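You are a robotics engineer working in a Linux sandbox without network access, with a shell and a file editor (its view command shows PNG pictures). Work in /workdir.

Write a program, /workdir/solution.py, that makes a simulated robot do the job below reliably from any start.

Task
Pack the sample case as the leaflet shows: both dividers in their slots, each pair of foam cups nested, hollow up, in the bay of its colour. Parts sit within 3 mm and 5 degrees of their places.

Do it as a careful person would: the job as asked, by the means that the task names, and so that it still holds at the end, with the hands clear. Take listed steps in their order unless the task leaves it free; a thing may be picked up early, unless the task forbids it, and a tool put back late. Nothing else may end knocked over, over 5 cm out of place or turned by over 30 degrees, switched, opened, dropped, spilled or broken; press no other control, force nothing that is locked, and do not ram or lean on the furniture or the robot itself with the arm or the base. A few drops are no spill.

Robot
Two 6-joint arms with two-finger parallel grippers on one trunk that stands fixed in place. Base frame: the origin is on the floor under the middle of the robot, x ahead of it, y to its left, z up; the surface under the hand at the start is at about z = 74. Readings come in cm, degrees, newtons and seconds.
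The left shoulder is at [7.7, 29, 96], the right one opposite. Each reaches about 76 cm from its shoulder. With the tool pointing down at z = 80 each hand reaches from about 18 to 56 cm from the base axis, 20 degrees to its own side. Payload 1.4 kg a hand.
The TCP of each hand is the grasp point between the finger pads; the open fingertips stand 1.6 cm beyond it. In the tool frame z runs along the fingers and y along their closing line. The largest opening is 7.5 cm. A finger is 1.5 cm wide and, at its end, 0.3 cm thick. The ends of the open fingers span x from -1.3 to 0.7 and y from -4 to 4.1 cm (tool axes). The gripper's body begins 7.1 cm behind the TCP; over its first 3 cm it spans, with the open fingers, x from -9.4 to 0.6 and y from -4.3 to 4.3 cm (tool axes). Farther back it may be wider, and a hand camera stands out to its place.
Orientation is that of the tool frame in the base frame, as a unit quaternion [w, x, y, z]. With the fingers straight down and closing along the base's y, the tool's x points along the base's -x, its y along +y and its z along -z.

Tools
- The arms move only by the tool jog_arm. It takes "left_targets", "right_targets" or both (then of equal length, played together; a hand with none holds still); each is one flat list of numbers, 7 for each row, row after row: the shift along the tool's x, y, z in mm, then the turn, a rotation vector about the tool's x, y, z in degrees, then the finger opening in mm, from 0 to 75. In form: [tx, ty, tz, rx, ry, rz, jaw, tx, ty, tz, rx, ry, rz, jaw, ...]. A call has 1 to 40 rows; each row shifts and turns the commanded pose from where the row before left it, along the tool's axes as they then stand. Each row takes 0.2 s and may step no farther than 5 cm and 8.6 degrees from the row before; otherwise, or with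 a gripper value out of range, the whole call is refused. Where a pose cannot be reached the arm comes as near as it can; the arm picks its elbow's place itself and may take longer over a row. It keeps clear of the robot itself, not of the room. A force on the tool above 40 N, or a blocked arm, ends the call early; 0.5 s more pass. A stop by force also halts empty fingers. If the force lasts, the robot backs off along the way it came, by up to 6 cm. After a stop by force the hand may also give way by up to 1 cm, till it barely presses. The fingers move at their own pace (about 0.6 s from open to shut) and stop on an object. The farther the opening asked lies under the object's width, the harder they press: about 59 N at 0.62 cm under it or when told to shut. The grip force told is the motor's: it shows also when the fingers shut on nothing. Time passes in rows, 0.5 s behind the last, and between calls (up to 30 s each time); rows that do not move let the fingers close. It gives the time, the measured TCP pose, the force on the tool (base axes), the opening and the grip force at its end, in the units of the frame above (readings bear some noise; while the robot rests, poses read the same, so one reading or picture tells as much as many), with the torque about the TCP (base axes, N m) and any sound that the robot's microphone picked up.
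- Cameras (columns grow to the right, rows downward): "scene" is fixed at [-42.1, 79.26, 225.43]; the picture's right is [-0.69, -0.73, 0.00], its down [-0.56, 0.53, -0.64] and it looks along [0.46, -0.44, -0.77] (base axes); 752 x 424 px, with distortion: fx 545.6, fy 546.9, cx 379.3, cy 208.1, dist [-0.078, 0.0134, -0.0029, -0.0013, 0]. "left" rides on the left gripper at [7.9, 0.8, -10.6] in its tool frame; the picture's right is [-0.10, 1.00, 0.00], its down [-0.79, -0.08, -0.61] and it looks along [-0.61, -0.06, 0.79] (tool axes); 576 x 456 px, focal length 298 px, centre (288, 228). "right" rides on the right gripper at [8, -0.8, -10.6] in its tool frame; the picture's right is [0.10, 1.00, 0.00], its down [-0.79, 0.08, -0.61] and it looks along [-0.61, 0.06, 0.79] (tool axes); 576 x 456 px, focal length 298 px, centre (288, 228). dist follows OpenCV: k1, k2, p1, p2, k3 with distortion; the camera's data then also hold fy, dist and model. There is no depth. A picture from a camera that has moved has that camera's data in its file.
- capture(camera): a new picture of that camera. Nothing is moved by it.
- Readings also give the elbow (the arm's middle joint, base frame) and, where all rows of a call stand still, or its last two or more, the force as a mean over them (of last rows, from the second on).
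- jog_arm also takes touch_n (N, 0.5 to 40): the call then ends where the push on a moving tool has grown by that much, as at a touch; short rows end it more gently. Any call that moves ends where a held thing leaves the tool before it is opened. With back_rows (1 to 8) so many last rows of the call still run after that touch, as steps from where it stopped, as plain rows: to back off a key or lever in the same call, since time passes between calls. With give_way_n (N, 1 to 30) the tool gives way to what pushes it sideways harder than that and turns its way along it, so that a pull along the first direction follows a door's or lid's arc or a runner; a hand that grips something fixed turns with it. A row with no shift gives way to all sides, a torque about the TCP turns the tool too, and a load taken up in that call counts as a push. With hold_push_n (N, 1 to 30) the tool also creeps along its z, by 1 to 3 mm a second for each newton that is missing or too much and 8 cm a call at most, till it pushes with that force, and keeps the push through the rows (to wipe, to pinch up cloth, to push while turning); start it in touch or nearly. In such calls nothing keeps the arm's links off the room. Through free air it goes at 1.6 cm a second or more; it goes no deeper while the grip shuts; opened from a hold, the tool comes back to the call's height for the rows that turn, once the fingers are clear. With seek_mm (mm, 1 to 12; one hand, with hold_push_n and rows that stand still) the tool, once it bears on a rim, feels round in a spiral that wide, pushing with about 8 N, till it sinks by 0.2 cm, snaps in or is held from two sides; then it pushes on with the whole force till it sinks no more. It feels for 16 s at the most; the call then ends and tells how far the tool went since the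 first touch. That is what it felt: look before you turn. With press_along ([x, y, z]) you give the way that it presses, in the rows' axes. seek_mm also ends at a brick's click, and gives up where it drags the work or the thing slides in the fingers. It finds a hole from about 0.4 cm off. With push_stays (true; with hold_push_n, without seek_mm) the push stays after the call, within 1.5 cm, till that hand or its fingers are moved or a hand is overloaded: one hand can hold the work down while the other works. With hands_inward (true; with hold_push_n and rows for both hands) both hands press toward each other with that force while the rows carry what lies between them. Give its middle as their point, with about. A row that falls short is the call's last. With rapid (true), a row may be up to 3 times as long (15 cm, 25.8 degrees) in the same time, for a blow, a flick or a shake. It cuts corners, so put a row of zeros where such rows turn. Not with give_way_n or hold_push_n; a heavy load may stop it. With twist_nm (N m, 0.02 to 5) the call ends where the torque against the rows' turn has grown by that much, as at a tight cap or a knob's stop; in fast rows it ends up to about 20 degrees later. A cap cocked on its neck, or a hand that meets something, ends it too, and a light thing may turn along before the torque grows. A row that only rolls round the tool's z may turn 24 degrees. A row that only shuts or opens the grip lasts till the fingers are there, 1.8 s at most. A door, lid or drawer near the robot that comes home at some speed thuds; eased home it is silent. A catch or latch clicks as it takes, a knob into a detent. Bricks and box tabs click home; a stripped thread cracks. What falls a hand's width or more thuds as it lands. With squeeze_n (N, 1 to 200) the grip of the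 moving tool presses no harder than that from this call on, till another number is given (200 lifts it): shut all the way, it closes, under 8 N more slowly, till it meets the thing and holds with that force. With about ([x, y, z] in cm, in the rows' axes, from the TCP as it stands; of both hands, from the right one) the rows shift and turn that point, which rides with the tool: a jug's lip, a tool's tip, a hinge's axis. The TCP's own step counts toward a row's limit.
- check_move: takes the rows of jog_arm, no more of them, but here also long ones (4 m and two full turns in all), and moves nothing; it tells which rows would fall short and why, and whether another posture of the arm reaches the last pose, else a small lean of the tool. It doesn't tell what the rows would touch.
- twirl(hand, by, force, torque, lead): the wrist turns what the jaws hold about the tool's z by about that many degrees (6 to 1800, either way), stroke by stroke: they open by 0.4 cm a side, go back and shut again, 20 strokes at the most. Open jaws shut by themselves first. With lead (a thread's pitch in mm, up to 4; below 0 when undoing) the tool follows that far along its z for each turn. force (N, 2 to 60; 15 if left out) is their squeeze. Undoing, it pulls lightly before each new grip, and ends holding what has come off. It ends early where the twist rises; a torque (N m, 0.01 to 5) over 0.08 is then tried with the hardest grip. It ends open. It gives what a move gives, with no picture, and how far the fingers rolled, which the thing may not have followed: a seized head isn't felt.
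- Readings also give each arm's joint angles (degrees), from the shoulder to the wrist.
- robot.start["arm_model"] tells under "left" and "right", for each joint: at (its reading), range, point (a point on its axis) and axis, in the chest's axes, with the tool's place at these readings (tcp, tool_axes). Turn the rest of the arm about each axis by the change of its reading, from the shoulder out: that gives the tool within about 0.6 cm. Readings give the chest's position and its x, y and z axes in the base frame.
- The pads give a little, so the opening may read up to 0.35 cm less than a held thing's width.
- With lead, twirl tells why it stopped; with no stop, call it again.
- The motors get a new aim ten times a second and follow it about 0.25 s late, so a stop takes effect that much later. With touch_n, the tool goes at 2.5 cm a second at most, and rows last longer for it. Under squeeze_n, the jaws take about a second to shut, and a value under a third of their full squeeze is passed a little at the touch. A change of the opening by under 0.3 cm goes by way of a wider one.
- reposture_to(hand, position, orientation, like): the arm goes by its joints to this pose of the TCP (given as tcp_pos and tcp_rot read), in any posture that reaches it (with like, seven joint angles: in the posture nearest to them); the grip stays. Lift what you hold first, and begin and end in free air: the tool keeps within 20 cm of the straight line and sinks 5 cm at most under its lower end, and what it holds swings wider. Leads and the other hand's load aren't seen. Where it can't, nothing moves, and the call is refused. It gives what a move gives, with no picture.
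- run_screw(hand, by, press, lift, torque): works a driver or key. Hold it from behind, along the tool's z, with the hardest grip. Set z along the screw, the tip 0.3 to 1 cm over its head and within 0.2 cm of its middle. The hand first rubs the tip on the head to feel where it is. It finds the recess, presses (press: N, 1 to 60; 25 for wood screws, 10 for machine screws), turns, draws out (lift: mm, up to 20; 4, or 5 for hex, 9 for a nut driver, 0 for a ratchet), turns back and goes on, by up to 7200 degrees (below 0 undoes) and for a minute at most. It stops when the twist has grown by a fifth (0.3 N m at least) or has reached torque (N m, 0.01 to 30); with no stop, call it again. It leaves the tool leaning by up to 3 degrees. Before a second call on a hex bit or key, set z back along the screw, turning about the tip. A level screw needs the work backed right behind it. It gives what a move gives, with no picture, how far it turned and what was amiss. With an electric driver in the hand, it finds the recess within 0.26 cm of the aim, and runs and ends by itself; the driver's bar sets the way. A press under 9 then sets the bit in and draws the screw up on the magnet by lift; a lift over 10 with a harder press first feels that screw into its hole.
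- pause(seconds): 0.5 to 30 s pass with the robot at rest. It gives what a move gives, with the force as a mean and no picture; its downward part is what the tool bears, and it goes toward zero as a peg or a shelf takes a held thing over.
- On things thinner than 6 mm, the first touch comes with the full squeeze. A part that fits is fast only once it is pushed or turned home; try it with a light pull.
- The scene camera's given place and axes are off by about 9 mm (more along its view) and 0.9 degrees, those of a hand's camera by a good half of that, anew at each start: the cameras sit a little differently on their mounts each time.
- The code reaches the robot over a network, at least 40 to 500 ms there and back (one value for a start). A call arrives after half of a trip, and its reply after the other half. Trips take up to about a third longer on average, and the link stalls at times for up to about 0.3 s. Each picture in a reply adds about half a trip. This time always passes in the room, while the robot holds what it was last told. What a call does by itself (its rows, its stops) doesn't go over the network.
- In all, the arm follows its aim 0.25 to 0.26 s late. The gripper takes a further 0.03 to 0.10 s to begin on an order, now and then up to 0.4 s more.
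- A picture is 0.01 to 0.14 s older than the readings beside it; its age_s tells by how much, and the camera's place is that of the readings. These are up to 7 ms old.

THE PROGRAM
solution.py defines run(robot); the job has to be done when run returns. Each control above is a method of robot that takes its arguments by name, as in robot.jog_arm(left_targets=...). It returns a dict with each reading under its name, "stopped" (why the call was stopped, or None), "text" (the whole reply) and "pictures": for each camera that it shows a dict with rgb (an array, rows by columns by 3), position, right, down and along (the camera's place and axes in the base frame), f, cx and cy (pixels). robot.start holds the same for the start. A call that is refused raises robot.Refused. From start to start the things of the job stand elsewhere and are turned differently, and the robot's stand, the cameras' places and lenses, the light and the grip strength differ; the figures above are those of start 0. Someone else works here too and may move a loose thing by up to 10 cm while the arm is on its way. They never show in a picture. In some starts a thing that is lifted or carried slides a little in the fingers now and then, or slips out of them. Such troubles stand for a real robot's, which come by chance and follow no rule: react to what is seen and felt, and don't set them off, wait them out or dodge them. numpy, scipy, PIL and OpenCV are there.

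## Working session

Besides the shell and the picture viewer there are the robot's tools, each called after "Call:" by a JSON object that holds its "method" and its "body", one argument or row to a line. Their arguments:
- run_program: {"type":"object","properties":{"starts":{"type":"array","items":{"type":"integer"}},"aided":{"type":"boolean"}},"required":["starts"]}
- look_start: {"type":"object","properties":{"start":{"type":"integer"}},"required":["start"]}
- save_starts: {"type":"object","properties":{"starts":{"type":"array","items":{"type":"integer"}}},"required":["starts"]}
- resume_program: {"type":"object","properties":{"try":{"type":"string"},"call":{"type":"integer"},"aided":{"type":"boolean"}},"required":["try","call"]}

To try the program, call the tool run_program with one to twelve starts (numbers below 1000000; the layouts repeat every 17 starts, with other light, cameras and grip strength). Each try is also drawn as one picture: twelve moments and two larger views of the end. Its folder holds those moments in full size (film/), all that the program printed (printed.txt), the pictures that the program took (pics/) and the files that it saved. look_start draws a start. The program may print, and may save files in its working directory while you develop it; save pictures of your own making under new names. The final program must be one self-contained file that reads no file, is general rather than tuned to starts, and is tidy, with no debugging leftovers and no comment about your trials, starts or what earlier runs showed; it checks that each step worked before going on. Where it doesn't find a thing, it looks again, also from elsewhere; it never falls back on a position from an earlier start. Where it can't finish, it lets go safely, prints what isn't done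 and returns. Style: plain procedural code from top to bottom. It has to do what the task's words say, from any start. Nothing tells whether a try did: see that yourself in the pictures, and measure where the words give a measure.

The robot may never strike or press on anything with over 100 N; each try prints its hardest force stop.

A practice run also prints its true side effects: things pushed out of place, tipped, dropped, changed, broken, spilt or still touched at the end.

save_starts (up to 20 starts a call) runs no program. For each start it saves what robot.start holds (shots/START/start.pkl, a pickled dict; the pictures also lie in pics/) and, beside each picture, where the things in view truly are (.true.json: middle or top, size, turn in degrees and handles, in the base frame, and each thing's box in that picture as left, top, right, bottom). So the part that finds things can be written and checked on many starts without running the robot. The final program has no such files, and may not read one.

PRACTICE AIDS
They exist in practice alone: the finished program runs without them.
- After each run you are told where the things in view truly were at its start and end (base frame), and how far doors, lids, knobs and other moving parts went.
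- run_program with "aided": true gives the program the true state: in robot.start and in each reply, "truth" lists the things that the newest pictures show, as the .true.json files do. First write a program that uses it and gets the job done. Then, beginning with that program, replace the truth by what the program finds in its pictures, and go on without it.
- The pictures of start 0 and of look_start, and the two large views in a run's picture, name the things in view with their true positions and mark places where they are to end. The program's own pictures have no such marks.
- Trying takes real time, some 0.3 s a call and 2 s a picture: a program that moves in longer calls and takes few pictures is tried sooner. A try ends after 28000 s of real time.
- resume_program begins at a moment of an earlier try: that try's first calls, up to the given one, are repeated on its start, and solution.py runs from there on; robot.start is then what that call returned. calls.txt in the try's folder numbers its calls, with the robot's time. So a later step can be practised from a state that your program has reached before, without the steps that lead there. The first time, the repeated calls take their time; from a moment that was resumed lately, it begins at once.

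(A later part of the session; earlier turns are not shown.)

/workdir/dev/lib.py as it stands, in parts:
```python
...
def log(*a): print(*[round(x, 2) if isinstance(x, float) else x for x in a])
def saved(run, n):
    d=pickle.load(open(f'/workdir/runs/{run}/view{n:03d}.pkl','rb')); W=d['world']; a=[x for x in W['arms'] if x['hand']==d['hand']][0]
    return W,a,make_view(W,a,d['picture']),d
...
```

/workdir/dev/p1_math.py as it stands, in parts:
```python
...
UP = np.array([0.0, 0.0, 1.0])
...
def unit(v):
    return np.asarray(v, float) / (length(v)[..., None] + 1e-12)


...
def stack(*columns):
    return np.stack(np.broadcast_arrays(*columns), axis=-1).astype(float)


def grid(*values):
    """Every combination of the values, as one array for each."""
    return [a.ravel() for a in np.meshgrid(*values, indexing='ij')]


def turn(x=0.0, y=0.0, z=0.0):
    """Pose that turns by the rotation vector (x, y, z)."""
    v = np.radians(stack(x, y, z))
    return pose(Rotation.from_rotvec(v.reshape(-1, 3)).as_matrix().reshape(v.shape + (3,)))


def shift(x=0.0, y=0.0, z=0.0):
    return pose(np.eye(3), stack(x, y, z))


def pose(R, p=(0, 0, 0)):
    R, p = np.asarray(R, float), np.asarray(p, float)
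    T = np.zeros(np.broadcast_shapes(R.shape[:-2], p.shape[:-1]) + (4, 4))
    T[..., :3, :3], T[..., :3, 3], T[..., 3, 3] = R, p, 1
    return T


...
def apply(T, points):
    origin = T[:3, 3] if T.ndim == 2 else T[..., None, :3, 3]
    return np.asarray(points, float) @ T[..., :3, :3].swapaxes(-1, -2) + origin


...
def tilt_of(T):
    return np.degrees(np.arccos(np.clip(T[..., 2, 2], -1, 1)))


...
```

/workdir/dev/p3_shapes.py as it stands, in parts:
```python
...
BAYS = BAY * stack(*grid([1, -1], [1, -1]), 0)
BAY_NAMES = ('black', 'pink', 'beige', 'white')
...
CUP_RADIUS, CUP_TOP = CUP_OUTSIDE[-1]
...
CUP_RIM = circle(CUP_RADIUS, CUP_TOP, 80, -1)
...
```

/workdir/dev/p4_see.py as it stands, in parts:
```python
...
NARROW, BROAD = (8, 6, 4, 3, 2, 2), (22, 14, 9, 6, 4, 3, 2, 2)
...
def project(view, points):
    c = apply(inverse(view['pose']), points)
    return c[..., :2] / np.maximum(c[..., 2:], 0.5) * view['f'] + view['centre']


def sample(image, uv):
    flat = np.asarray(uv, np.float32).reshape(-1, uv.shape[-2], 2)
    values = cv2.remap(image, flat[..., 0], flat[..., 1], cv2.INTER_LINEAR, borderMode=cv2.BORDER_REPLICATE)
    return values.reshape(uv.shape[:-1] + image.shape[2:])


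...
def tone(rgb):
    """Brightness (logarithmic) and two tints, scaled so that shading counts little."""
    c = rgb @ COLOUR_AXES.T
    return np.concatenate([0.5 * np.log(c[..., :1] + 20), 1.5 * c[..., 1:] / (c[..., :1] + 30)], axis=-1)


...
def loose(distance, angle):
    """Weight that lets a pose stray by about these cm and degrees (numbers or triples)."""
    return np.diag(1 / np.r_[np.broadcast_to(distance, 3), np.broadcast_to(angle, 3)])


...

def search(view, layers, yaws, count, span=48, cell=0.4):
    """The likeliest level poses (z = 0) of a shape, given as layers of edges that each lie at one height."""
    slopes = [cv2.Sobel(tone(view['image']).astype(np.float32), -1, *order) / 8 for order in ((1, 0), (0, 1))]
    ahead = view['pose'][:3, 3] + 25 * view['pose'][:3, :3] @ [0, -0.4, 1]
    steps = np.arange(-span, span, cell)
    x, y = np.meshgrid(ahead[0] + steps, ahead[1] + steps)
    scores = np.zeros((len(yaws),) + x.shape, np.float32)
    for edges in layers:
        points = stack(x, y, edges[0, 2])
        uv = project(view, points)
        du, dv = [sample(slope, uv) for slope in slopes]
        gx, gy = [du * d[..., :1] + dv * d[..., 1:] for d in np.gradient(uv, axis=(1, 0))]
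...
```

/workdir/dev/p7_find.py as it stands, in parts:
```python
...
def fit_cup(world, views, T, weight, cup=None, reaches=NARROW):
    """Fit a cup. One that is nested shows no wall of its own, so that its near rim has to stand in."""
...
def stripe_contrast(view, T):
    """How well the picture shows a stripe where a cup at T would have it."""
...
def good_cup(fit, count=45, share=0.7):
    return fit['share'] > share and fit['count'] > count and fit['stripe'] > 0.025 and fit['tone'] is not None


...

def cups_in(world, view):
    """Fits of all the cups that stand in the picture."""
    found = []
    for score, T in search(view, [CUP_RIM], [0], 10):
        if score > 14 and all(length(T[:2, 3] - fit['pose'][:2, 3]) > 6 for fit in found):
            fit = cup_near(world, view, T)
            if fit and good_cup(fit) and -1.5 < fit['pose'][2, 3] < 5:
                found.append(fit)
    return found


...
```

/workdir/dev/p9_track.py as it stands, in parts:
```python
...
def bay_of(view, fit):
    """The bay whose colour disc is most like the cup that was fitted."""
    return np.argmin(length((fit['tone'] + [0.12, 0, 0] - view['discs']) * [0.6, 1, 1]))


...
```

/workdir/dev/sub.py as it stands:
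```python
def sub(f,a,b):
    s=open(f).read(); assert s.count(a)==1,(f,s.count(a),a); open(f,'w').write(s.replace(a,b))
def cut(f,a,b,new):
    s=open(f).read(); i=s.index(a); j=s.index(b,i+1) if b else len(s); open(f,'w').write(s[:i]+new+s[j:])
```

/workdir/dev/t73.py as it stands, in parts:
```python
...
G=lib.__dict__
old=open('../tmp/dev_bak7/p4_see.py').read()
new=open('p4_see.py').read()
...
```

```bash
cd /workdir/dev; cat > /tmp/ed.py <<'EOF'
from sub import *
sub('p4_see.py','''def search(view, layers''','''def gradients(view):
    return [cv2.Sobel(tone(view['image']).astype(np.float32), -1, *order) / 8 for order in ((1, 0), (0, 1))]


def search(view, layers''')
sub('p4_see.py','''    slopes = [cv2.Sobel(tone(view['image']).astype(np.float32), -1, *order) / 8 for order in ((1, 0), (0, 1))]
    ahead''','''    slopes = gradients(view)
    ahead''')
sub('p7_find.py','''def cups_in(world, view):''','''def leaning_cup_near(world, view, T):
    """Like cup_near, for a cup that has fallen onto something and leans far over."""
    du, dv = gradients(view)
    field = ((du + 1j * dv) ** 2).sum(-1) / ((du ** 2 + dv ** 2).sum(-1) + 0.012 ** 2) * view['free']
    field = cv2.GaussianBlur(np.dstack([field.real, field.imag]), (0, 0), 1.5)
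    middle, steps = apply(T, CUP_TOP * UP), np.arange(-2.8, 2.9, 0.4)
    x, y, nearer = grid(steps, steps, [0, 1.3, 2.6])
    centres = middle + stack(x, y, 0) + np.outer(nearer, unit(view['pose'][:3, 3] - middle))
    guesses = []
    for tilt, toward in itertools.product((25, 37, 49, 61), np.radians(np.arange(0, 360, 18))):
        poses = pose(turn(tilt * np.cos(toward), tilt * np.sin(toward))[:3, :3], centres) @ shift(z=-CUP_TOP)
        uv = project(view, apply(poses, CUP_RIM[::2, :3]))
        along = unit(np.roll(uv, 1, 1) - np.roll(uv, -1, 1)) @ [1, -1j]
        support = -(sample(field, uv) @ [1, 1j] * along ** 2).real.mean(1)
        turned = poses[support.argmax()] @ turn(z=np.arange(0, 180, 4))
        contrast = stripe_contrast(view, turned)
        if support.max() > 0.3 and contrast.max() > 0.015:
            guesses.append((support.max(), turned[contrast.argmax()]))
    guesses.sort(key=lambda guess: -guess[0])
    fits = [fit_cup(world, [view], guess, loose(1, 8)) for _, guess in guesses[:6]]
    log('   leaning', middle, [round(float(g[0]), 2) for g in guesses[:6]], [(int(f['count']), round(float(f['share']), 2), round(float(f['stripe']), 3), int(tilt_of(f['pose']))) for f in fits])
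    return max(fits, key=lambda fit: fit['share'] * good_cup(fit), default=None)


def cups_in(world, view):''')
EOF
PYTHONPATH=. python3 /tmp/ed.py
cat > /tmp/a.py <<'EOF'
from lib import *
for n in range(109,113):
    W,a,v,d=saved('020_start27',n); print(n)
    for score,T in search(v,[CUP_RIM],[0],10):
        t=time.time(); print(round(score,1),end=' '); f=leaning_cup_near(W,v,T)
        if f and good_cup(f): print('       ->',BAY_NAMES[bay_of(v,f)],apply(f['pose'],1.8*UP).round(1),int(tilt_of(f['pose'])),round(f['share'],2),round(time.time()-t,2))
EOF
PYTHONPATH=.:$PYTHONPATH python3 /tmp/a.py
```

```text
109
54.4    leaning [ 46.63 -39.08   3.69] [0.64, 0.63, 0.62, 0.59, 0.57, 0.56] [(55, 0.36, 0.165, 24), (57, 0.38, 0.18, 23), (49, 0.32, 0.169, 24), (60, 0.39, 0.173, 22), (57, 0.37, 0.18, 21), (56, 0.36, 0.165, 24)]
37.2    leaning [47.83 -3.08  3.69] [0.58, 0.56, 0.55, 0.54, 0.54, 0.54] [(52, 0.37, 0.083, 60), (55, 0.37, 0.039, 58), (134, 0.85, 0.265, 2), (122, 0.77, 0.265, 6), (122, 0.77, 0.265, 6), (36, 0.27, 0.038, 31)]
       -> black [47.6 -3.3  2.3] 2 0.85 0.91
36.6    leaning [ 47.43 -15.48   3.69] [0.55, 0.51, 0.5, 0.49, 0.49, 0.49] [(63, 0.47, 0.006, 64), (50, 0.35, 0.035, 15), (53, 0.39, 0.023, 22), (34, 0.27, 0.003, 56), (40, 0.3, 0.0, 15), (42, 0.33, 0.013, 13)]
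34.0    leaning [ 35.83 -15.48   3.69] [0.69, 0.68, 0.66, 0.63, 0.62, 0.6] [(58, 0.43, 0.031, 34), (74, 0.55, 0.023, 37), (73, 0.54, 0.014, 38), (74, 0.55, 0.025, 38), (49, 0.37, 0.033, 33), (72, 0.54, 0.023, 38)]
30.1    leaning [35.83 -3.88  3.69] [0.55, 0.54, 0.53, 0.52, 0.51, 0.51] [(22, 0.18, 0.0, 40), (50, 0.46, 0.068, 38), (111, 1.0, 0.265, 0), (82, 0.74, 0.265, 14), (55, 0.48, 0.032, 41), (111, 1.0, 0.265, 0)]
       -> beige [35.5 -3.9  2.1] 0 1.0 0.86
28.0    leaning [ 46.63 -41.08   3.69] [0.6, 0.59, 0.59, 0.57, 0.55, 0.54] [(53, 0.35, 0.175, 24), (55, 0.36, 0.183, 22), (49, 0.32, 0.165, 24), (57, 0.37, 0.18, 21), (50, 0.32, 0.156, 24), (52, 0.34, 0.159, 25)]
26.4    leaning [ 45.43 -37.08   3.69] [0.64, 0.63, 0.62, 0.59, 0.57, 0.56] [(55, 0.36, 0.165, 24), (57, 0.38, 0.18, 23), (49, 0.32, 0.169, 24), (60, 0.39, 0.173, 22), (57, 0.37, 0.18, 21), (56, 0.36, 0.168, 21)]
26.3    leaning [ 49.03 -17.08   3.69] [0.56, 0.51, 0.49, 0.49, 0.49, 0.48] [(66, 0.49, 0.006, 64), (50, 0.35, 0.035, 15), (51, 0.35, 0.019, 19), (66, 0.47, 0.02, 11), (42, 0.33, 0.013, 13), (39, 0.34, 0.0, 36)]
25.9    leaning [63.83  4.92  3.69] [0.38, 0.37, 0.37, 0.37, 0.36, 0.36] [(60, 0.39, 0.025, 43), (46, 0.32, 0.055, 30), (60, 0.4, 0.036, 42), (64, 0.46, 0.01, 51), (43, 0.29, 0.031, 23), (47, 0.38, 0.018, 44)]
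25.9    leaning [50.63 -2.68  3.69] [0.57, 0.54, 0.54, 0.53, 0.53, 0.53] [(124, 0.78, 0.265, 6), (58, 0.39, 0.003, 61), (69, 0.46, 0.077, 15), (123, 0.77, 0.265, 6), (39, 0.29, 0.038, 30), (47, 0.3, 0.001, 66)]
       -> black [47.2 -3.2  3.1] 6 0.78 1.03
110
34.6    leaning [ 35.1  -15.49   3.69] [0.6, 0.55, 0.54, 0.54, 0.53, 0.51] [(43, 0.28, 0.038, 23), (29, 0.22, 0.0, 58), (39, 0.25, 0.04, 23), (39, 0.25, 0.013, 66), (43, 0.28, 0.047, 22), (28, 0.21, 0.011, 49)]
24.9    leaning [ 33.1  -16.69   3.69] [0.59, 0.58, 0.57, 0.55, 0.51, 0.51] [(44, 0.28, 0.048, 22), (31, 0.2, 0.034, 23), (39, 0.25, 0.038, 22), (29, 0.22, 0.0, 58), (28, 0.21, 0.011, 49), (41, 0.29, 0.028, 13)]
23.6    leaning [35.1  -4.29  3.69] [0.33, 0.32, 0.31, 0.3, 0.3, 0.3] [(28, 0.47, 0.174, 20), (22, 0.39, 0.13, 26), (30, 0.45, 0.086, 25), (18, 0.31, 0.112, 22), (30, 0.61, 0.18, 14), (33, 0.66, 0.18, 14)]
23.5    leaning [ 33.5  -13.89   3.69] [0.59, 0.56, 0.55, 0.52, 0.51, 0.51] [(44, 0.28, 0.041, 23), (46, 0.3, 0.045, 22), (29, 0.22, 0.0, 58), (43, 0.29, 0.031, 16), (28, 0.21, 0.011, 49), (41, 0.29, 0.028, 13)]
22.4    leaning [ 44.7  -13.89   3.69] [0.56, 0.54, 0.53, 0.53, 0.52, 0.51] [(58, 0.51, 0.003, 37), (44, 0.75, 0.257, 43), (104, 0.84, 0.257, 43), (22, 0.21, 0.073, 31), (58, 0.5, 0.002, 36), (39, 0.29, 0.019, 56)]
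       -> black [ 44.1 -14.1   4.3] 43 0.84 0.85
21.2    leaning [ 47.1  -15.09   3.69] [0.59, 0.58, 0.56, 0.55, 0.53, 0.5] [(104, 0.84, 0.257, 43), (40, 0.36, 0.024, 34), (44, 0.75, 0.257, 43), (59, 0.5, 0.023, 37), (22, 0.21, 0.073, 31), (37, 0.28, 0.003, 52)]
       -> black [ 44.1 -14.1   4.3] 43 0.84 0.85
20.6    leaning [33.1  -4.69  3.69] [0.33, 0.31, 0.3] [(28, 0.47, 0.174, 20), (30, 0.45, 0.086, 25), (30, 0.61, 0.18, 14)]
17.8    leaning [ 48.7  -13.49   3.69] [0.5, 0.47, 0.45, 0.44, 0.44, 0.43] [(41, 0.32, 0.001, 41), (55, 0.4, 0.019, 47), (45, 0.35, 0.01, 33), (40, 0.29, 0.001, 49), (41, 0.3, 0.044, 58), (40, 0.31, 0.0, 39)]
16.3    leaning [48.3  -1.49  3.69] [0.4, 0.4, 0.38, 0.38, 0.37, 0.37] [(45, 0.45, 0.217, 21), (33, 0.34, 0.156, 32), (39, 0.38, 0.206, 23), (31, 0.31, 0.106, 36), (31, 0.36, 0.159, 33), (26, 0.34, 0.033, 63)]
15.3    leaning [48.3  -4.29  3.69] [0.4, 0.4, 0.39, 0.38, 0.37, 0.37] [(45, 0.45, 0.217, 21), (33, 0.34, 0.156, 32), (37, 0.37, 0.187, 24), (31, 0.31, 0.106, 36), (31, 0.36, 0.159, 33), (26, 0.34, 0.033, 63)]
111
29.2    leaning [ 32.9  -15.06   3.69] [0.44, 0.43, 0.42, 0.41, 0.4, 0.39] [(32, 0.2, 0.065, 21), (28, 0.18, 0.028, 23), (36, 0.23, 0.025, 22), (37, 0.29, 0.119, 27), (47, 0.33, 0.031, 15), (34, 0.21, 0.055, 38)]
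26.1    leaning [ 34.9  -16.26   3.69] [0.46, 0.46, 0.46, 0.45, 0.44, 0.44] [(33, 0.21, 0.013, 25), (29, 0.27, 0.092, 34), (33, 0.28, 0.094, 17), (35, 0.32, 0.097, 47), (31, 0.26, 0.059, 28), (26, 0.24, 0.088, 41)]
24.6    leaning [ 46.9  -15.86   3.69] [0.57, 0.55, 0.53, 0.53, 0.53, 0.52] [(50, 0.35, 0.035, 45), (26, 0.19, 0.03, 54), (26, 0.2, 0.019, 38), (59, 0.61, 0.25, 47), (117, 0.77, 0.25, 45), (51, 0.36, 0.035, 43)]
       -> black [ 44.1 -14.2   4.5] 45 0.77 0.84
23.9    leaning [ 32.9  -17.46   3.69] [0.52, 0.47, 0.43, 0.42, 0.4, 0.39] [(28, 0.22, 0.0, 25), (26, 0.17, 0.021, 24), (41, 0.41, 0.133, 23), (45, 0.3, 0.033, 16), (42, 0.28, 0.02, 14), (33, 0.28, 0.11, 18)]
18.6    leaning [ 43.3  -17.46   3.69] [0.71, 0.6, 0.55, 0.53, 0.48, 0.47] [(53, 0.37, 0.06, 43), (67, 0.73, 0.249, 46), (46, 0.48, 0.199, 37), (57, 0.4, 0.06, 43), (50, 0.34, 0.124, 40), (52, 0.34, 0.081, 55)]
       -> black [ 44.2 -14.1   4.7] 46 0.73 1.05
18.0    leaning [ 18.5  -39.06   3.69] [] []
17.3    leaning [ 18.9  -32.26   3.69] [] []
16.7    leaning [ 44.5  -14.66   3.69] [0.71, 0.66, 0.55, 0.53, 0.53, 0.53] [(50, 0.35, 0.035, 43), (63, 0.66, 0.249, 47), (121, 0.8, 0.25, 46), (26, 0.2, 0.019, 38), (28, 0.2, 0.03, 55), (49, 0.35, 0.066, 43)]
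       -> black [ 44.1 -14.1   4.6] 46 0.8 1.22
15.8    leaning [ 18.5  -34.26   3.69] [] []
15.0    leaning [ 18.5  -36.66   3.69] [] []
112
42.6    leaning [ 47.01 -39.55   3.69] [0.52, 0.48, 0.48, 0.43, 0.43, 0.41] [(36, 0.26, 0.069, 20), (45, 0.31, 0.071, 19), (41, 0.3, 0.045, 16), (35, 0.27, 0.079, 20), (45, 0.35, 0.218, 25), (41, 0.3, 0.07, 22)]
29.1    leaning [ 73.81 -13.55   3.69] [0.46, 0.44, 0.41, 0.4, 0.39, 0.37] [(44, 0.31, 0.124, 34), (46, 0.31, 0.11, 25), (43, 0.31, 0.144, 46), (38, 0.25, 0.071, 38), (30, 0.24, 0.137, 22), (37, 0.28, 0.042, 20)]
26.5    leaning [ 47.41 -15.55   3.69] [0.53, 0.5, 0.49, 0.48, 0.47, 0.46] [(27, 0.23, 0.027, 24), (28, 0.25, 0.011, 27), (48, 0.34, 0.176, 38), (32, 0.26, 0.016, 46), (28, 0.23, 0.022, 40), (34, 0.28, 0.014, 38)]
22.6    leaning [65.81 -7.15  3.69] [0.43, 0.36, 0.36, 0.36, 0.35, 0.35] [(38, 0.3, 0.076, 52), (34, 0.25, 0.05, 23), (42, 0.32, 0.008, 29), (30, 0.28, 0.0, 35), (41, 0.39, 0.083, 23), (33, 0.27, 0.045, 27)]
22.2    leaning [77.01 -3.95  3.69] [0.34, 0.31, 0.31] [(41, 0.55, 0.231, 36), (39, 0.49, 0.007, 77), (40, 0.53, 0.219, 38)]
21.7    leaning [ 46.61 -37.55   3.69] [0.52, 0.48, 0.48, 0.43, 0.43, 0.41] [(36, 0.26, 0.069, 20), (45, 0.31, 0.071, 19), (41, 0.3, 0.045, 16), (35, 0.27, 0.079, 20), (44, 0.34, 0.22, 25), (30, 0.24, 0.188, 25)]
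21.2    leaning [ 49.01 -13.95   3.69] [0.53, 0.53, 0.5, 0.48, 0.47, 0.47] [(21, 0.18, 0.017, 43), (34, 0.3, 0.035, 24), (32, 0.27, 0.005, 24), (34, 0.23, 0.018, 31), (24, 0.21, 0.021, 33), (28, 0.24, 0.021, 22)]
20.6    leaning [ 49.01 -17.15   3.69] [0.51, 0.49, 0.49, 0.49, 0.49, 0.48] [(26, 0.22, 0.014, 29), (30, 0.24, 0.035, 36), (22, 0.17, 0.028, 24), (23, 0.21, 0.02, 23), (33, 0.23, 0.018, 31), (25, 0.22, 0.031, 36)]
20.2    leaning [ 46.61 -41.55   3.69] [0.45, 0.41, 0.41, 0.41, 0.39, 0.39] [(40, 0.32, 0.25, 20), (37, 0.3, 0.24, 19), (39, 0.31, 0.226, 18), (43, 0.34, 0.25, 20), (49, 0.38, 0.251, 18), (49, 0.38, 0.247, 18)]
19.9    leaning [ 64.21 -12.35   3.69] [0.44, 0.42, 0.41, 0.41, 0.4, 0.39] [(39, 0.25, 0.078, 58), (43, 0.27, 0.063, 57), (46, 0.29, 0.03, 52), (26, 0.19, 0.066, 64), (35, 0.26, 0.06, 58), (42, 0.27, 0.046, 65)]
```

```bash
cd /workdir/dev; cat > /tmp/ed.py <<'EOF'
from sub import *
cut('p7_find.py','def leaning_cup_near','def cups_in(world, view):','''def fallen_cup(world, view, spot):
    """The best fit of a cup that has fallen onto something near the spot and leans far over, or None."""
    du, dv = gradients(view)
    field = ((du + 1j * dv) ** 2).sum(-1) / ((du ** 2 + dv ** 2).sum(-1) + 0.012 ** 2) * view['free']
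    field = cv2.GaussianBlur(np.dstack([field.real, field.imag]), (0, 0), 1.8)
    x, y, z = grid(np.arange(-5.5, 5.6, 0.5), np.arange(-5.5, 5.6, 0.5), [4.5, 6, 7.5])
    guesses = []
    for tilt, toward in itertools.product((20, 33, 46, 59), np.radians(np.arange(0, 360, 20))):
        poses = pose(turn(tilt * np.cos(toward), tilt * np.sin(toward))[:3, :3], spot + stack(x, y, z)) @ shift(z=-CUP_TOP)
        uv = project(view, apply(poses, CUP_RIM[::3, :3]))
        along = unit(np.roll(uv, 1, 1) - np.roll(uv, -1, 1)) @ [1, -1j]
        support = -(sample(field, uv) @ [1, 1j] * along ** 2).real.mean(1)
        turned = poses[support.argmax()] @ turn(z=np.arange(0, 180, 4))
        contrast = stripe_contrast(view, turned)
        guesses.append((support.max() * np.sqrt(min(contrast.max(), 0.12)), turned[contrast.argmax()]))
    guesses.sort(key=lambda guess: -guess[0])
    fits = [fit_cup(world, [view], T, loose(1, 8), None, (12,) + NARROW) for score, T in guesses[:6] if score > 0.05]
    log('   fallen', spot, [round(float(g[0]), 2) for g in guesses[:6]], [(int(f['count']), round(float(f['share']), 2), round(float(f['stripe']), 3), int(tilt_of(f['pose']))) for f in fits])
    return max(filter(good_cup, fits), key=lambda fit: fit['share'] * fit['count'], default=None)


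''')
EOF
PYTHONPATH=. python3 /tmp/ed.py
cat > /tmp/a.py <<'EOF'
from lib import *
for n in list(range(109,116))+[151]:
    W,a,v,d=saved('020_start27',n); print(n)
    for b in BAYS:
        t=time.time(); f=fallen_cup(W,v,apply(W['case']['pose'],b))
        if f: print('       ->',BAY_NAMES[bay_of(v,f)],apply(f['pose'],1.8*UP).round(1),int(tilt_of(f['pose'])),round(f['share'],2),round(time.time()-t,2))
EOF
PYTHONPATH=.:$PYTHONPATH python3 /tmp/a.py
```

```text
109
   fallen [47.12 -3.89  0.11] [0.19, 0.18, 0.18, 0.18, 0.17, 0.17] [(134, 0.85, 0.265, 2), (133, 0.84, 0.265, 2), (131, 0.83, 0.265, 2), (89, 0.57, 0.265, 19), (135, 0.85, 0.265, 1), (133, 0.84, 0.265, 1)]
       -> black [47.6 -3.3  2.3] 1 0.85 2.08
   fallen [ 47.12 -15.47   0.01] [0.11, 0.11, 0.11, 0.1, 0.1, 0.09] [(31, 0.46, 0.1, 62), (45, 0.33, 0.021, 27), (32, 0.29, 0.0, 58), (47, 0.32, 0.012, 12), (51, 0.36, 0.022, 15), (48, 0.31, 0.015, 16)]
   fallen [35.54 -3.88  0.08] [0.18, 0.18, 0.18, 0.18, 0.17, 0.17] [(111, 1.0, 0.265, 0), (111, 1.0, 0.265, 0), (111, 1.0, 0.265, 0), (111, 1.0, 0.265, 0), (111, 1.0, 0.265, 0), (111, 1.0, 0.265, 0)]
       -> beige [35.5 -3.9  2.1] 0 1.0 1.03
   fallen [ 35.54 -15.46  -0.02] [0.2, 0.18, 0.18, 0.17, 0.17, 0.17] [(134, 1.0, 0.172, 0), (134, 1.0, 0.172, 0), (134, 1.0, 0.172, 0), (134, 1.0, 0.172, 0), (134, 1.0, 0.172, 0), (134, 1.0, 0.172, 0)]
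       -> white [ 35.6 -15.6   2.2] 0 1.0 1.01
110
   fallen [47.15 -3.94  0.01] [0.12, 0.12, 0.12, 0.11, 0.11, 0.11] [(35, 0.36, 0.206, 23), (79, 0.73, 0.229, 9), (60, 0.77, 0.212, 23), (70, 0.61, 0.242, 11), (31, 0.4, 0.178, 35), (67, 0.68, 0.207, 8)]
       -> black [47.7 -4.2  3.3] 9 0.73 1.41
   fallen [ 47.11 -15.52  -0.06] [0.17, 0.16, 0.14, 0.14, 0.13, 0.11] [(43, 0.73, 0.257, 43), (103, 0.83, 0.257, 43), (102, 0.82, 0.257, 43), (104, 0.84, 0.257, 43), (88, 0.7, 0.26, 37), (104, 0.84, 0.257, 43)]
       -> black [ 44.1 -14.1   4.3] 43 0.84 2.01
   fallen [35.57 -3.9   0.02] [0.1, 0.1, 0.1, 0.1, 0.1, 0.1] [(21, 0.46, 0.126, 20), (25, 0.42, 0.0, 16), (34, 0.68, 0.15, 13), (41, 0.84, 0.213, 3), (34, 0.69, 0.15, 13), (22, 0.48, 0.15, 36)]
   fallen [ 35.53 -15.48  -0.06] [0.17, 0.15, 0.15, 0.14, 0.13, 0.13] [(76, 0.51, 0.151, 12), (59, 0.38, 0.125, 36), (48, 0.33, 0.144, 17), (63, 0.39, 0.142, 11), (85, 0.54, 0.153, 13), (29, 0.34, 0.088, 29)]
111
   fallen [47.1  -4.    0.02] [0.05, 0.05, 0.04, 0.04, 0.04, 0.04] [(24, 0.36, 0.135, 60)]
   fallen [ 47.08 -15.57   0.01] [0.19, 0.17, 0.16, 0.15, 0.15, 0.15] [(64, 0.7, 0.249, 46), (68, 0.74, 0.249, 46), (36, 0.27, 0.06, 49), (63, 0.44, 0.049, 43), (118, 0.78, 0.25, 45), (76, 0.5, 0.243, 48)]
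       -> black [ 44.1 -14.1   4.5] 45 0.78 1.16
   fallen [35.52 -3.97 -0.  ] [0.07, 0.06, 0.05, 0.05, 0.05, 0.05] [(16, 0.46, 0.1, 57), (7, 0.37, 0.0, 57), (21, 0.28, 0.154, 60), (23, 0.44, 0.096, 58), (14, 0.45, 0.058, 39)]
   fallen [ 35.5  -15.55  -0.  ] [0.15, 0.14, 0.14, 0.14, 0.14, 0.14] [(32, 0.27, 0.092, 17), (54, 0.43, 0.134, 15), (50, 0.39, 0.121, 19), (23, 0.21, 0.103, 42), (137, 0.86, 0.159, 0), (28, 0.24, 0.11, 22)]
       -> white [ 35.5 -15.8   2.3] 0 0.86 1.08
112
   fallen [47.05 -4.17  0.04] [0.09, 0.08, 0.08, 0.07, 0.07, 0.07] [(12, 0.29, 0.1, 13), (12, 0.29, 0.15, 56), (25, 0.37, 0.075, 21), (22, 0.58, 0.15, 48), (21, 0.81, 0.1, 19), (14, 0.45, 0.15, 45)]
   fallen [ 46.97 -15.75  -0.02] [0.14, 0.14, 0.13, 0.1, 0.1, 0.09] [(35, 0.45, 0.091, 42), (120, 0.92, 0.22, 45), (59, 0.43, 0.187, 41), (23, 0.22, 0.095, 43), (17, 0.18, 0.1, 42), (31, 0.22, 0.03, 13)]
       -> black [ 44.2 -14.1   4.4] 45 0.92 2.46
   fallen [35.47 -4.09  0.1 ] [0.02, 0.02, 0.01, 0.01, 0.01, 0.01] []
   fallen [ 35.39 -15.67   0.04] [0.1, 0.1, 0.09, 0.08, 0.08, 0.08] [(18, 0.56, 0.063, 38), (17, 0.57, 0.09, 31), (15, 0.52, 0.063, 34), (26, 0.74, 0.091, 31), (34, 1.0, 0.082, 1), (21, 0.34, 0.075, 60)]
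113
   fallen [47.2  -4.04  0.09] [0.18, 0.18, 0.16, 0.15, 0.15, 0.14] [(108, 0.83, 0.265, 12), (107, 0.82, 0.265, 12), (107, 0.82, 0.265, 12), (87, 0.66, 0.264, 35), (107, 0.82, 0.264, 39), (107, 0.82, 0.265, 10)]
       -> black [47.6 -3.   2.6] 12 0.83 2.23
   fallen [ 47.16 -15.62   0.02] [0.08, 0.07, 0.07, 0.07, 0.07, 0.07] [(14, 0.58, 0.016, 43), (11, 0.37, 0.0, 52), (16, 0.67, 0.048, 35), (8, 0.32, 0.0, 43), (13, 0.41, 0.075, 19), (14, 0.47, 0.075, 19)]
   fallen [35.62 -4.    0.02] [0.21, 0.19, 0.19, 0.19, 0.19, 0.18] [(87, 0.56, 0.26, 11), (78, 0.52, 0.253, 7), (138, 0.89, 0.265, 0), (48, 0.31, 0.24, 35), (49, 0.32, 0.247, 37), (42, 0.32, 0.229, 36)]
       -> beige [35.4 -3.9  2.2] 0 0.89 1.36
   fallen [ 35.58 -15.58  -0.04] [0.1, 0.08, 0.08, 0.08, 0.07, 0.07] [(25, 0.34, 0.128, 55), (26, 0.33, 0.135, 53), (22, 0.37, 0.086, 59), (23, 0.43, 0.113, 54), (17, 0.29, 0.054, 44), (30, 0.41, 0.145, 44)]
114
   fallen [47.1  -3.9   0.11] [0.21, 0.2, 0.18, 0.18, 0.17, 0.17] [(103, 0.77, 0.265, 11), (101, 0.75, 0.265, 10), (102, 0.76, 0.265, 11), (104, 0.78, 0.265, 14), (90, 0.65, 0.247, 33), (134, 0.94, 0.265, 5)]
       -> black [47.6 -3.3  2.3] 5 0.94 1.15
   fallen [ 47.1  -15.48   0.01] [0.21, 0.19, 0.18, 0.14, 0.13, 0.12] [(97, 0.61, 0.188, 44), (135, 0.84, 0.214, 45), (135, 0.84, 0.214, 45), (58, 0.38, 0.156, 35), (53, 0.42, 0.225, 57), (134, 0.84, 0.213, 45)]
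       -> black [ 44.1 -14.1   4.3] 45 0.84 2.6
   fallen [35.52 -3.91  0.08] [0.28, 0.27, 0.27, 0.27, 0.26, 0.26] [(146, 1.0, 0.265, 0), (146, 1.0, 0.265, 0), (78, 0.58, 0.265, 38), (146, 1.0, 0.265, 0), (146, 1.0, 0.265, 0), (93, 0.65, 0.265, 45)]
       -> beige [35.4 -3.9  2.1] 0 1.0 2.55
   fallen [ 35.52 -15.49  -0.01] [0.2, 0.19, 0.19, 0.19, 0.19, 0.18] [(127, 1.0, 0.165, 3), (127, 1.0, 0.166, 3), (127, 1.0, 0.165, 2), (127, 1.0, 0.166, 4), (127, 1.0, 0.166, 2), (69, 0.5, 0.155, 17)]
       -> white [ 35.6 -15.7   2.3] 3 1.0 1.55
115
   fallen [47.1  -3.9   0.11] [0.19, 0.19, 0.19, 0.19, 0.19, 0.18] [(130, 0.97, 0.265, 4), (130, 0.97, 0.265, 4), (129, 0.96, 0.265, 4), (63, 0.44, 0.212, 18), (130, 0.97, 0.265, 5), (130, 0.97, 0.265, 4)]
       -> black [47.7 -3.3  2.3] 4 0.97 1.89
   fallen [ 47.1  -15.48   0.01] [0.16, 0.16, 0.15, 0.12, 0.11, 0.1] [(113, 0.86, 0.237, 45), (114, 0.86, 0.237, 45), (114, 0.86, 0.237, 45), (73, 0.51, 0.185, 36), (56, 0.41, 0.18, 34), (32, 0.48, 0.0, 65)]
       -> black [ 44.2 -14.1   4.3] 45 0.86 1.68
   fallen [35.52 -3.91  0.08] [0.21, 0.2, 0.2, 0.2, 0.19, 0.19] [(119, 1.0, 0.265, 0), (119, 1.0, 0.265, 1), (119, 1.0, 0.265, 1), (119, 1.0, 0.265, 1), (119, 1.0, 0.265, 1), (119, 1.0, 0.265, 0)]
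       -> beige [35.5 -4.   2.1] 0 1.0 2.09
   fallen [ 35.52 -15.49  -0.01] [0.22, 0.22, 0.2, 0.19, 0.19, 0.18] [(134, 1.0, 0.157, 1), (134, 1.0, 0.157, 1), (134, 1.0, 0.157, 2), (134, 1.0, 0.157, 1), (134, 1.0, 0.157, 0), (134, 1.0, 0.157, 1)]
       -> white [ 35.6 -15.7   2.2] 1 1.0 1.43
151
   fallen [47.17 -4.2   0.06] [0.17, 0.16, 0.15, 0.15, 0.15, 0.15] [(96, 0.62, 0.264, 10), (74, 0.47, 0.241, 29), (82, 0.54, 0.265, 6), (66, 0.51, 0.247, 14), (84, 0.55, 0.247, 9), (56, 0.37, 0.107, 14)]
   fallen [ 47.1  -15.78   0.04] [0.22, 0.21, 0.2, 0.19, 0.19, 0.18] [(101, 0.64, 0.265, 8), (75, 0.48, 0.237, 18), (67, 0.42, 0.247, 29), (100, 0.63, 0.265, 8), (53, 0.35, 0.143, 11), (64, 0.42, 0.265, 2)]
   fallen [35.59 -4.13  0.04] [0.2, 0.19, 0.19, 0.19, 0.18, 0.18] [(118, 1.0, 0.265, 0), (118, 1.0, 0.265, 0), (118, 1.0, 0.265, 0), (118, 1.0, 0.265, 0), (40, 0.31, 0.235, 28), (42, 0.33, 0.236, 16)]
       -> beige [35.5 -4.   2.2] 0 1.0 1.37
   fallen [ 35.52 -15.71   0.02] [0.16, 0.15, 0.15, 0.14, 0.14, 0.14] [(80, 0.83, 0.0, 62), (40, 0.4, 0.105, 14), (89, 0.99, 0.127, 0), (90, 1.0, 0.127, 0), (90, 1.0, 0.127, 0), (56, 0.64, 0.13, 29)]
       -> white [ 35.6 -15.7   2.2] 0 1.0 1.12
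```

```bash
cd /workdir/dev; grep -h -B3 "^INSPECT .* cup 1" ../runs/020_*/log.txt | grep -A3 "release<set_down" | grep INSPECT | awk '{print}' | sed 's/INSPECT //' | sort -t'[' -k2 | awk '{print}' | cut -c1-100 | tail -60; cat t70.py
```

```text
white cup 1 True [-0.    0.02  0.07] [ 0.05  0.03 -0.04  0.91 -0.9  -0.01]
beige cup 1 True [-0.    0.05  0.05] [-0.05  0.02 -0.05 -0.35  0.5  -0.1 ]
white cup 1 True [-0.    0.1   0.18] [ 0.04 -0.04 -0.06  0.57  1.19 -0.47]
pink cup 1 True [-0.01  0.05  0.04] [ 0.03 -0.04 -0.08 -0.06 -0.28 -0.01]
beige cup 1 True [-0.01  0.07  0.12] [-0.02 -0.04 -0.05  0.23 -0.82 -0.45]
pink cup 1 True [-0.03  0.02  0.02] [ 0.01  0.03 -0.07  0.56 -0.01  0.32]
black cup 1 True [-0.03  0.03  0.06] [-0.01  0.03 -0.07  0.6  -0.42  0.1 ]
black cup 1 True [-0.03  0.04  0.15] [ 0.02 -0.02 -0.03 -0.09 -1.78  0.19]
white cup 1 True [-0.03  0.06  0.19] [-0.   -0.03 -0.05 -1.17 -1.82 -0.06]
white cup 1 True [0.01 0.04 0.05] [ 0.01  0.07 -0.11  0.93  0.42 -0.05]
black cup 1 True [0.01 0.06 0.07] [ 0.01 -0.07 -0.08 -0.23 -0.74  0.38]
beige cup 1 True [0.01 0.07 0.09] [-0.06  0.04 -0.06  0.51 -0.24  0.07]
black cup 1 True [0.02 0.04 0.07] [ 0.03  0.01 -0.12 -0.57  0.02 -0.22]
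pink cup 1 True [0.02 0.07 0.1 ] [ 0.02 -0.08 -0.07 -0.85  0.86 -0.08]
beige cup 1 True [0.02 0.08 0.08] [-0.06  0.04  0.   -0.04 -0.03  0.2 ]
beige cup 1 True [0.03 0.05 0.06] [ 0.03 -0.04 -0.13  0.14 -0.51 -0.44]
black cup 1 True [0.03 0.05 0.07] [ 0.07  0.05 -0.13  1.15 -0.52  0.41]
pink cup 1 True [0.03 0.07 0.05] [ 0.08 -0.03 -0.1  -0.53 -0.41  0.15]
pink cup 1 True [0.03 0.07 0.06] [ 0.08 -0.05 -0.07  0.06 -0.98  0.19]
white cup 1 True [0.03 0.08 0.16] [ 0.09 -0.02 -0.1  -1.9  -0.81  0.35]
beige cup 1 True [0.03 0.09 0.09] [ 0.07  0.06 -0.04 -0.19 -0.25  0.28]
black cup 1 True [0.03 0.09 0.1 ] [-0.07  0.05 -0.08  0.29 -0.33 -0.25]
black cup 1 False [0.03 0.13 0.21] [-0.08  0.04 -0.09 -0.28 -1.19 -0.22]
beige cup 1 True [0.04 0.08 0.1 ] [ 0.1   0.   -0.06  1.06 -0.9  -1.17]
white cup 1 True [0.04 0.1  0.11] [ 0.   -0.1  -0.03  0.02  0.36 -0.19]
black cup 1 True [0.04 0.1  0.13] [-0.1  -0.01 -0.07 -0.79 -0.1   0.02]
pink cup 1 True [0.04 0.11 0.14] [-0.09  0.02 -0.05 -0.4  -0.31 -0.27]
black cup 1 False [0.04 0.14 0.29] [ 0.08  0.06  0.    1.91  1.93 -0.3 ]
white cup 1 True [0.05 0.07 0.02] [-0.1  -0.04 -0.04 -0.67  0.98  0.39]
white cup 1 True [0.05 0.1  0.13] [-0.    0.11 -0.02  0.47  1.3  -2.25]
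pink cup 1 True [0.05 0.11 0.11] [ 0.11 -0.01 -0.11 -0.44 -0.03 -0.61]
pink cup 1 True [0.05 0.11 0.13] [-0.09  0.05 -0.04  0.28 -0.39  1.36]
pink cup 1 True [0.06 0.08 0.06] [-0.11 -0.02 -0.06 -0.72  1.01  0.31]
white cup 1 True [0.07 0.1  0.07] [ 0.1  -0.08 -0.08 -0.11 -1.29  0.35]
pink cup 1 True [0.07 0.11 0.21] [ 0.06  0.11  0.05 -0.03 -2.58  0.16]
white cup 1 True [0.07 0.13 0.12] [ 0.05  0.12 -0.16  0.03 -0.22  0.68]
black cup 1 True [0.07 0.14 0.18] [-0.13  0.02 -0.05  0.87 -0.46 -0.85]
beige cup 1 True [0.09 0.16 0.16] [ 0.11  0.1  -0.09  0.09  0.21  0.76]
beige cup 1 True [0.1  0.08 0.1 ] [ 0.08 -0.14 -0.06 -2.34 -1.42  1.08]
black cup 1 True [0.1  0.13 0.08] [ 0.16  0.   -0.1  -0.47 -0.98 -0.91]
beige cup 1 True [0.14 0.19 0.18] [ 0.18  0.08 -0.14 -0.53 -0.69  0.69]
black cup 1 False [0.77 0.54 0.04] [ 0.43 -0.71  0.15 -7.71 -4.83  1.99]
from lib import *
import re,collections
R=collections.defaultdict(list); seen=set()
for run in sorted(glob.glob('../runs/020_*')):
    L=open(run+'/log.txt').read().split('\n')[:1100]
    for i,l in enumerate(L):
        if l.startswith('[view') and 'pick_up<take<next' in l and L[i+1].split()[1] in BAY_NAMES:
            n=int(l.split()[1][:-1]); d=pickle.load(open(f'{run}/view{n:03d}.pkl','rb')); a=[x for x in d['world']['arms'] if x['hand']==d['hand']][0]
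            g=inverse(a['thing']['pose']); tip=apply(g,[0.08,0,TIP]); out=unit(tip*[1,1,0]); az=np.degrees(np.arctan2(out[1],out[0]))
            tw=round(abs(np.degrees(np.arcsin(g[:3,2]@np.cross(UP,out))))/10); flip=int(np.sign(g[:3,1]@out))
            m=re.match(r'   held (\w+) \[(.*?)\]',L[i+1]); v=np.array(m[2].split(),float)
            key=(run,m[1],round(az))
            if key in seen: continue
            seen.add(key); R[tw,flip].append(np.r_[v,az,tip[2]])
for k,v in sorted(R.items()):
    v=np.array(v); print(k,len(v),'mean',v[:,:6].mean(0),'sd',v[:,:6].std(0))
pickle.dump(dict(R),open('../tmp/t70.pkl','wb'))
for k in ((0,1),(0,-1),(1,1),(1,-1)):
    v=np.array(R[k]); print(k); print(v[np.argsort(v[:,6]%180)][:,[6,7,3,4,5]].T.round(1))
```

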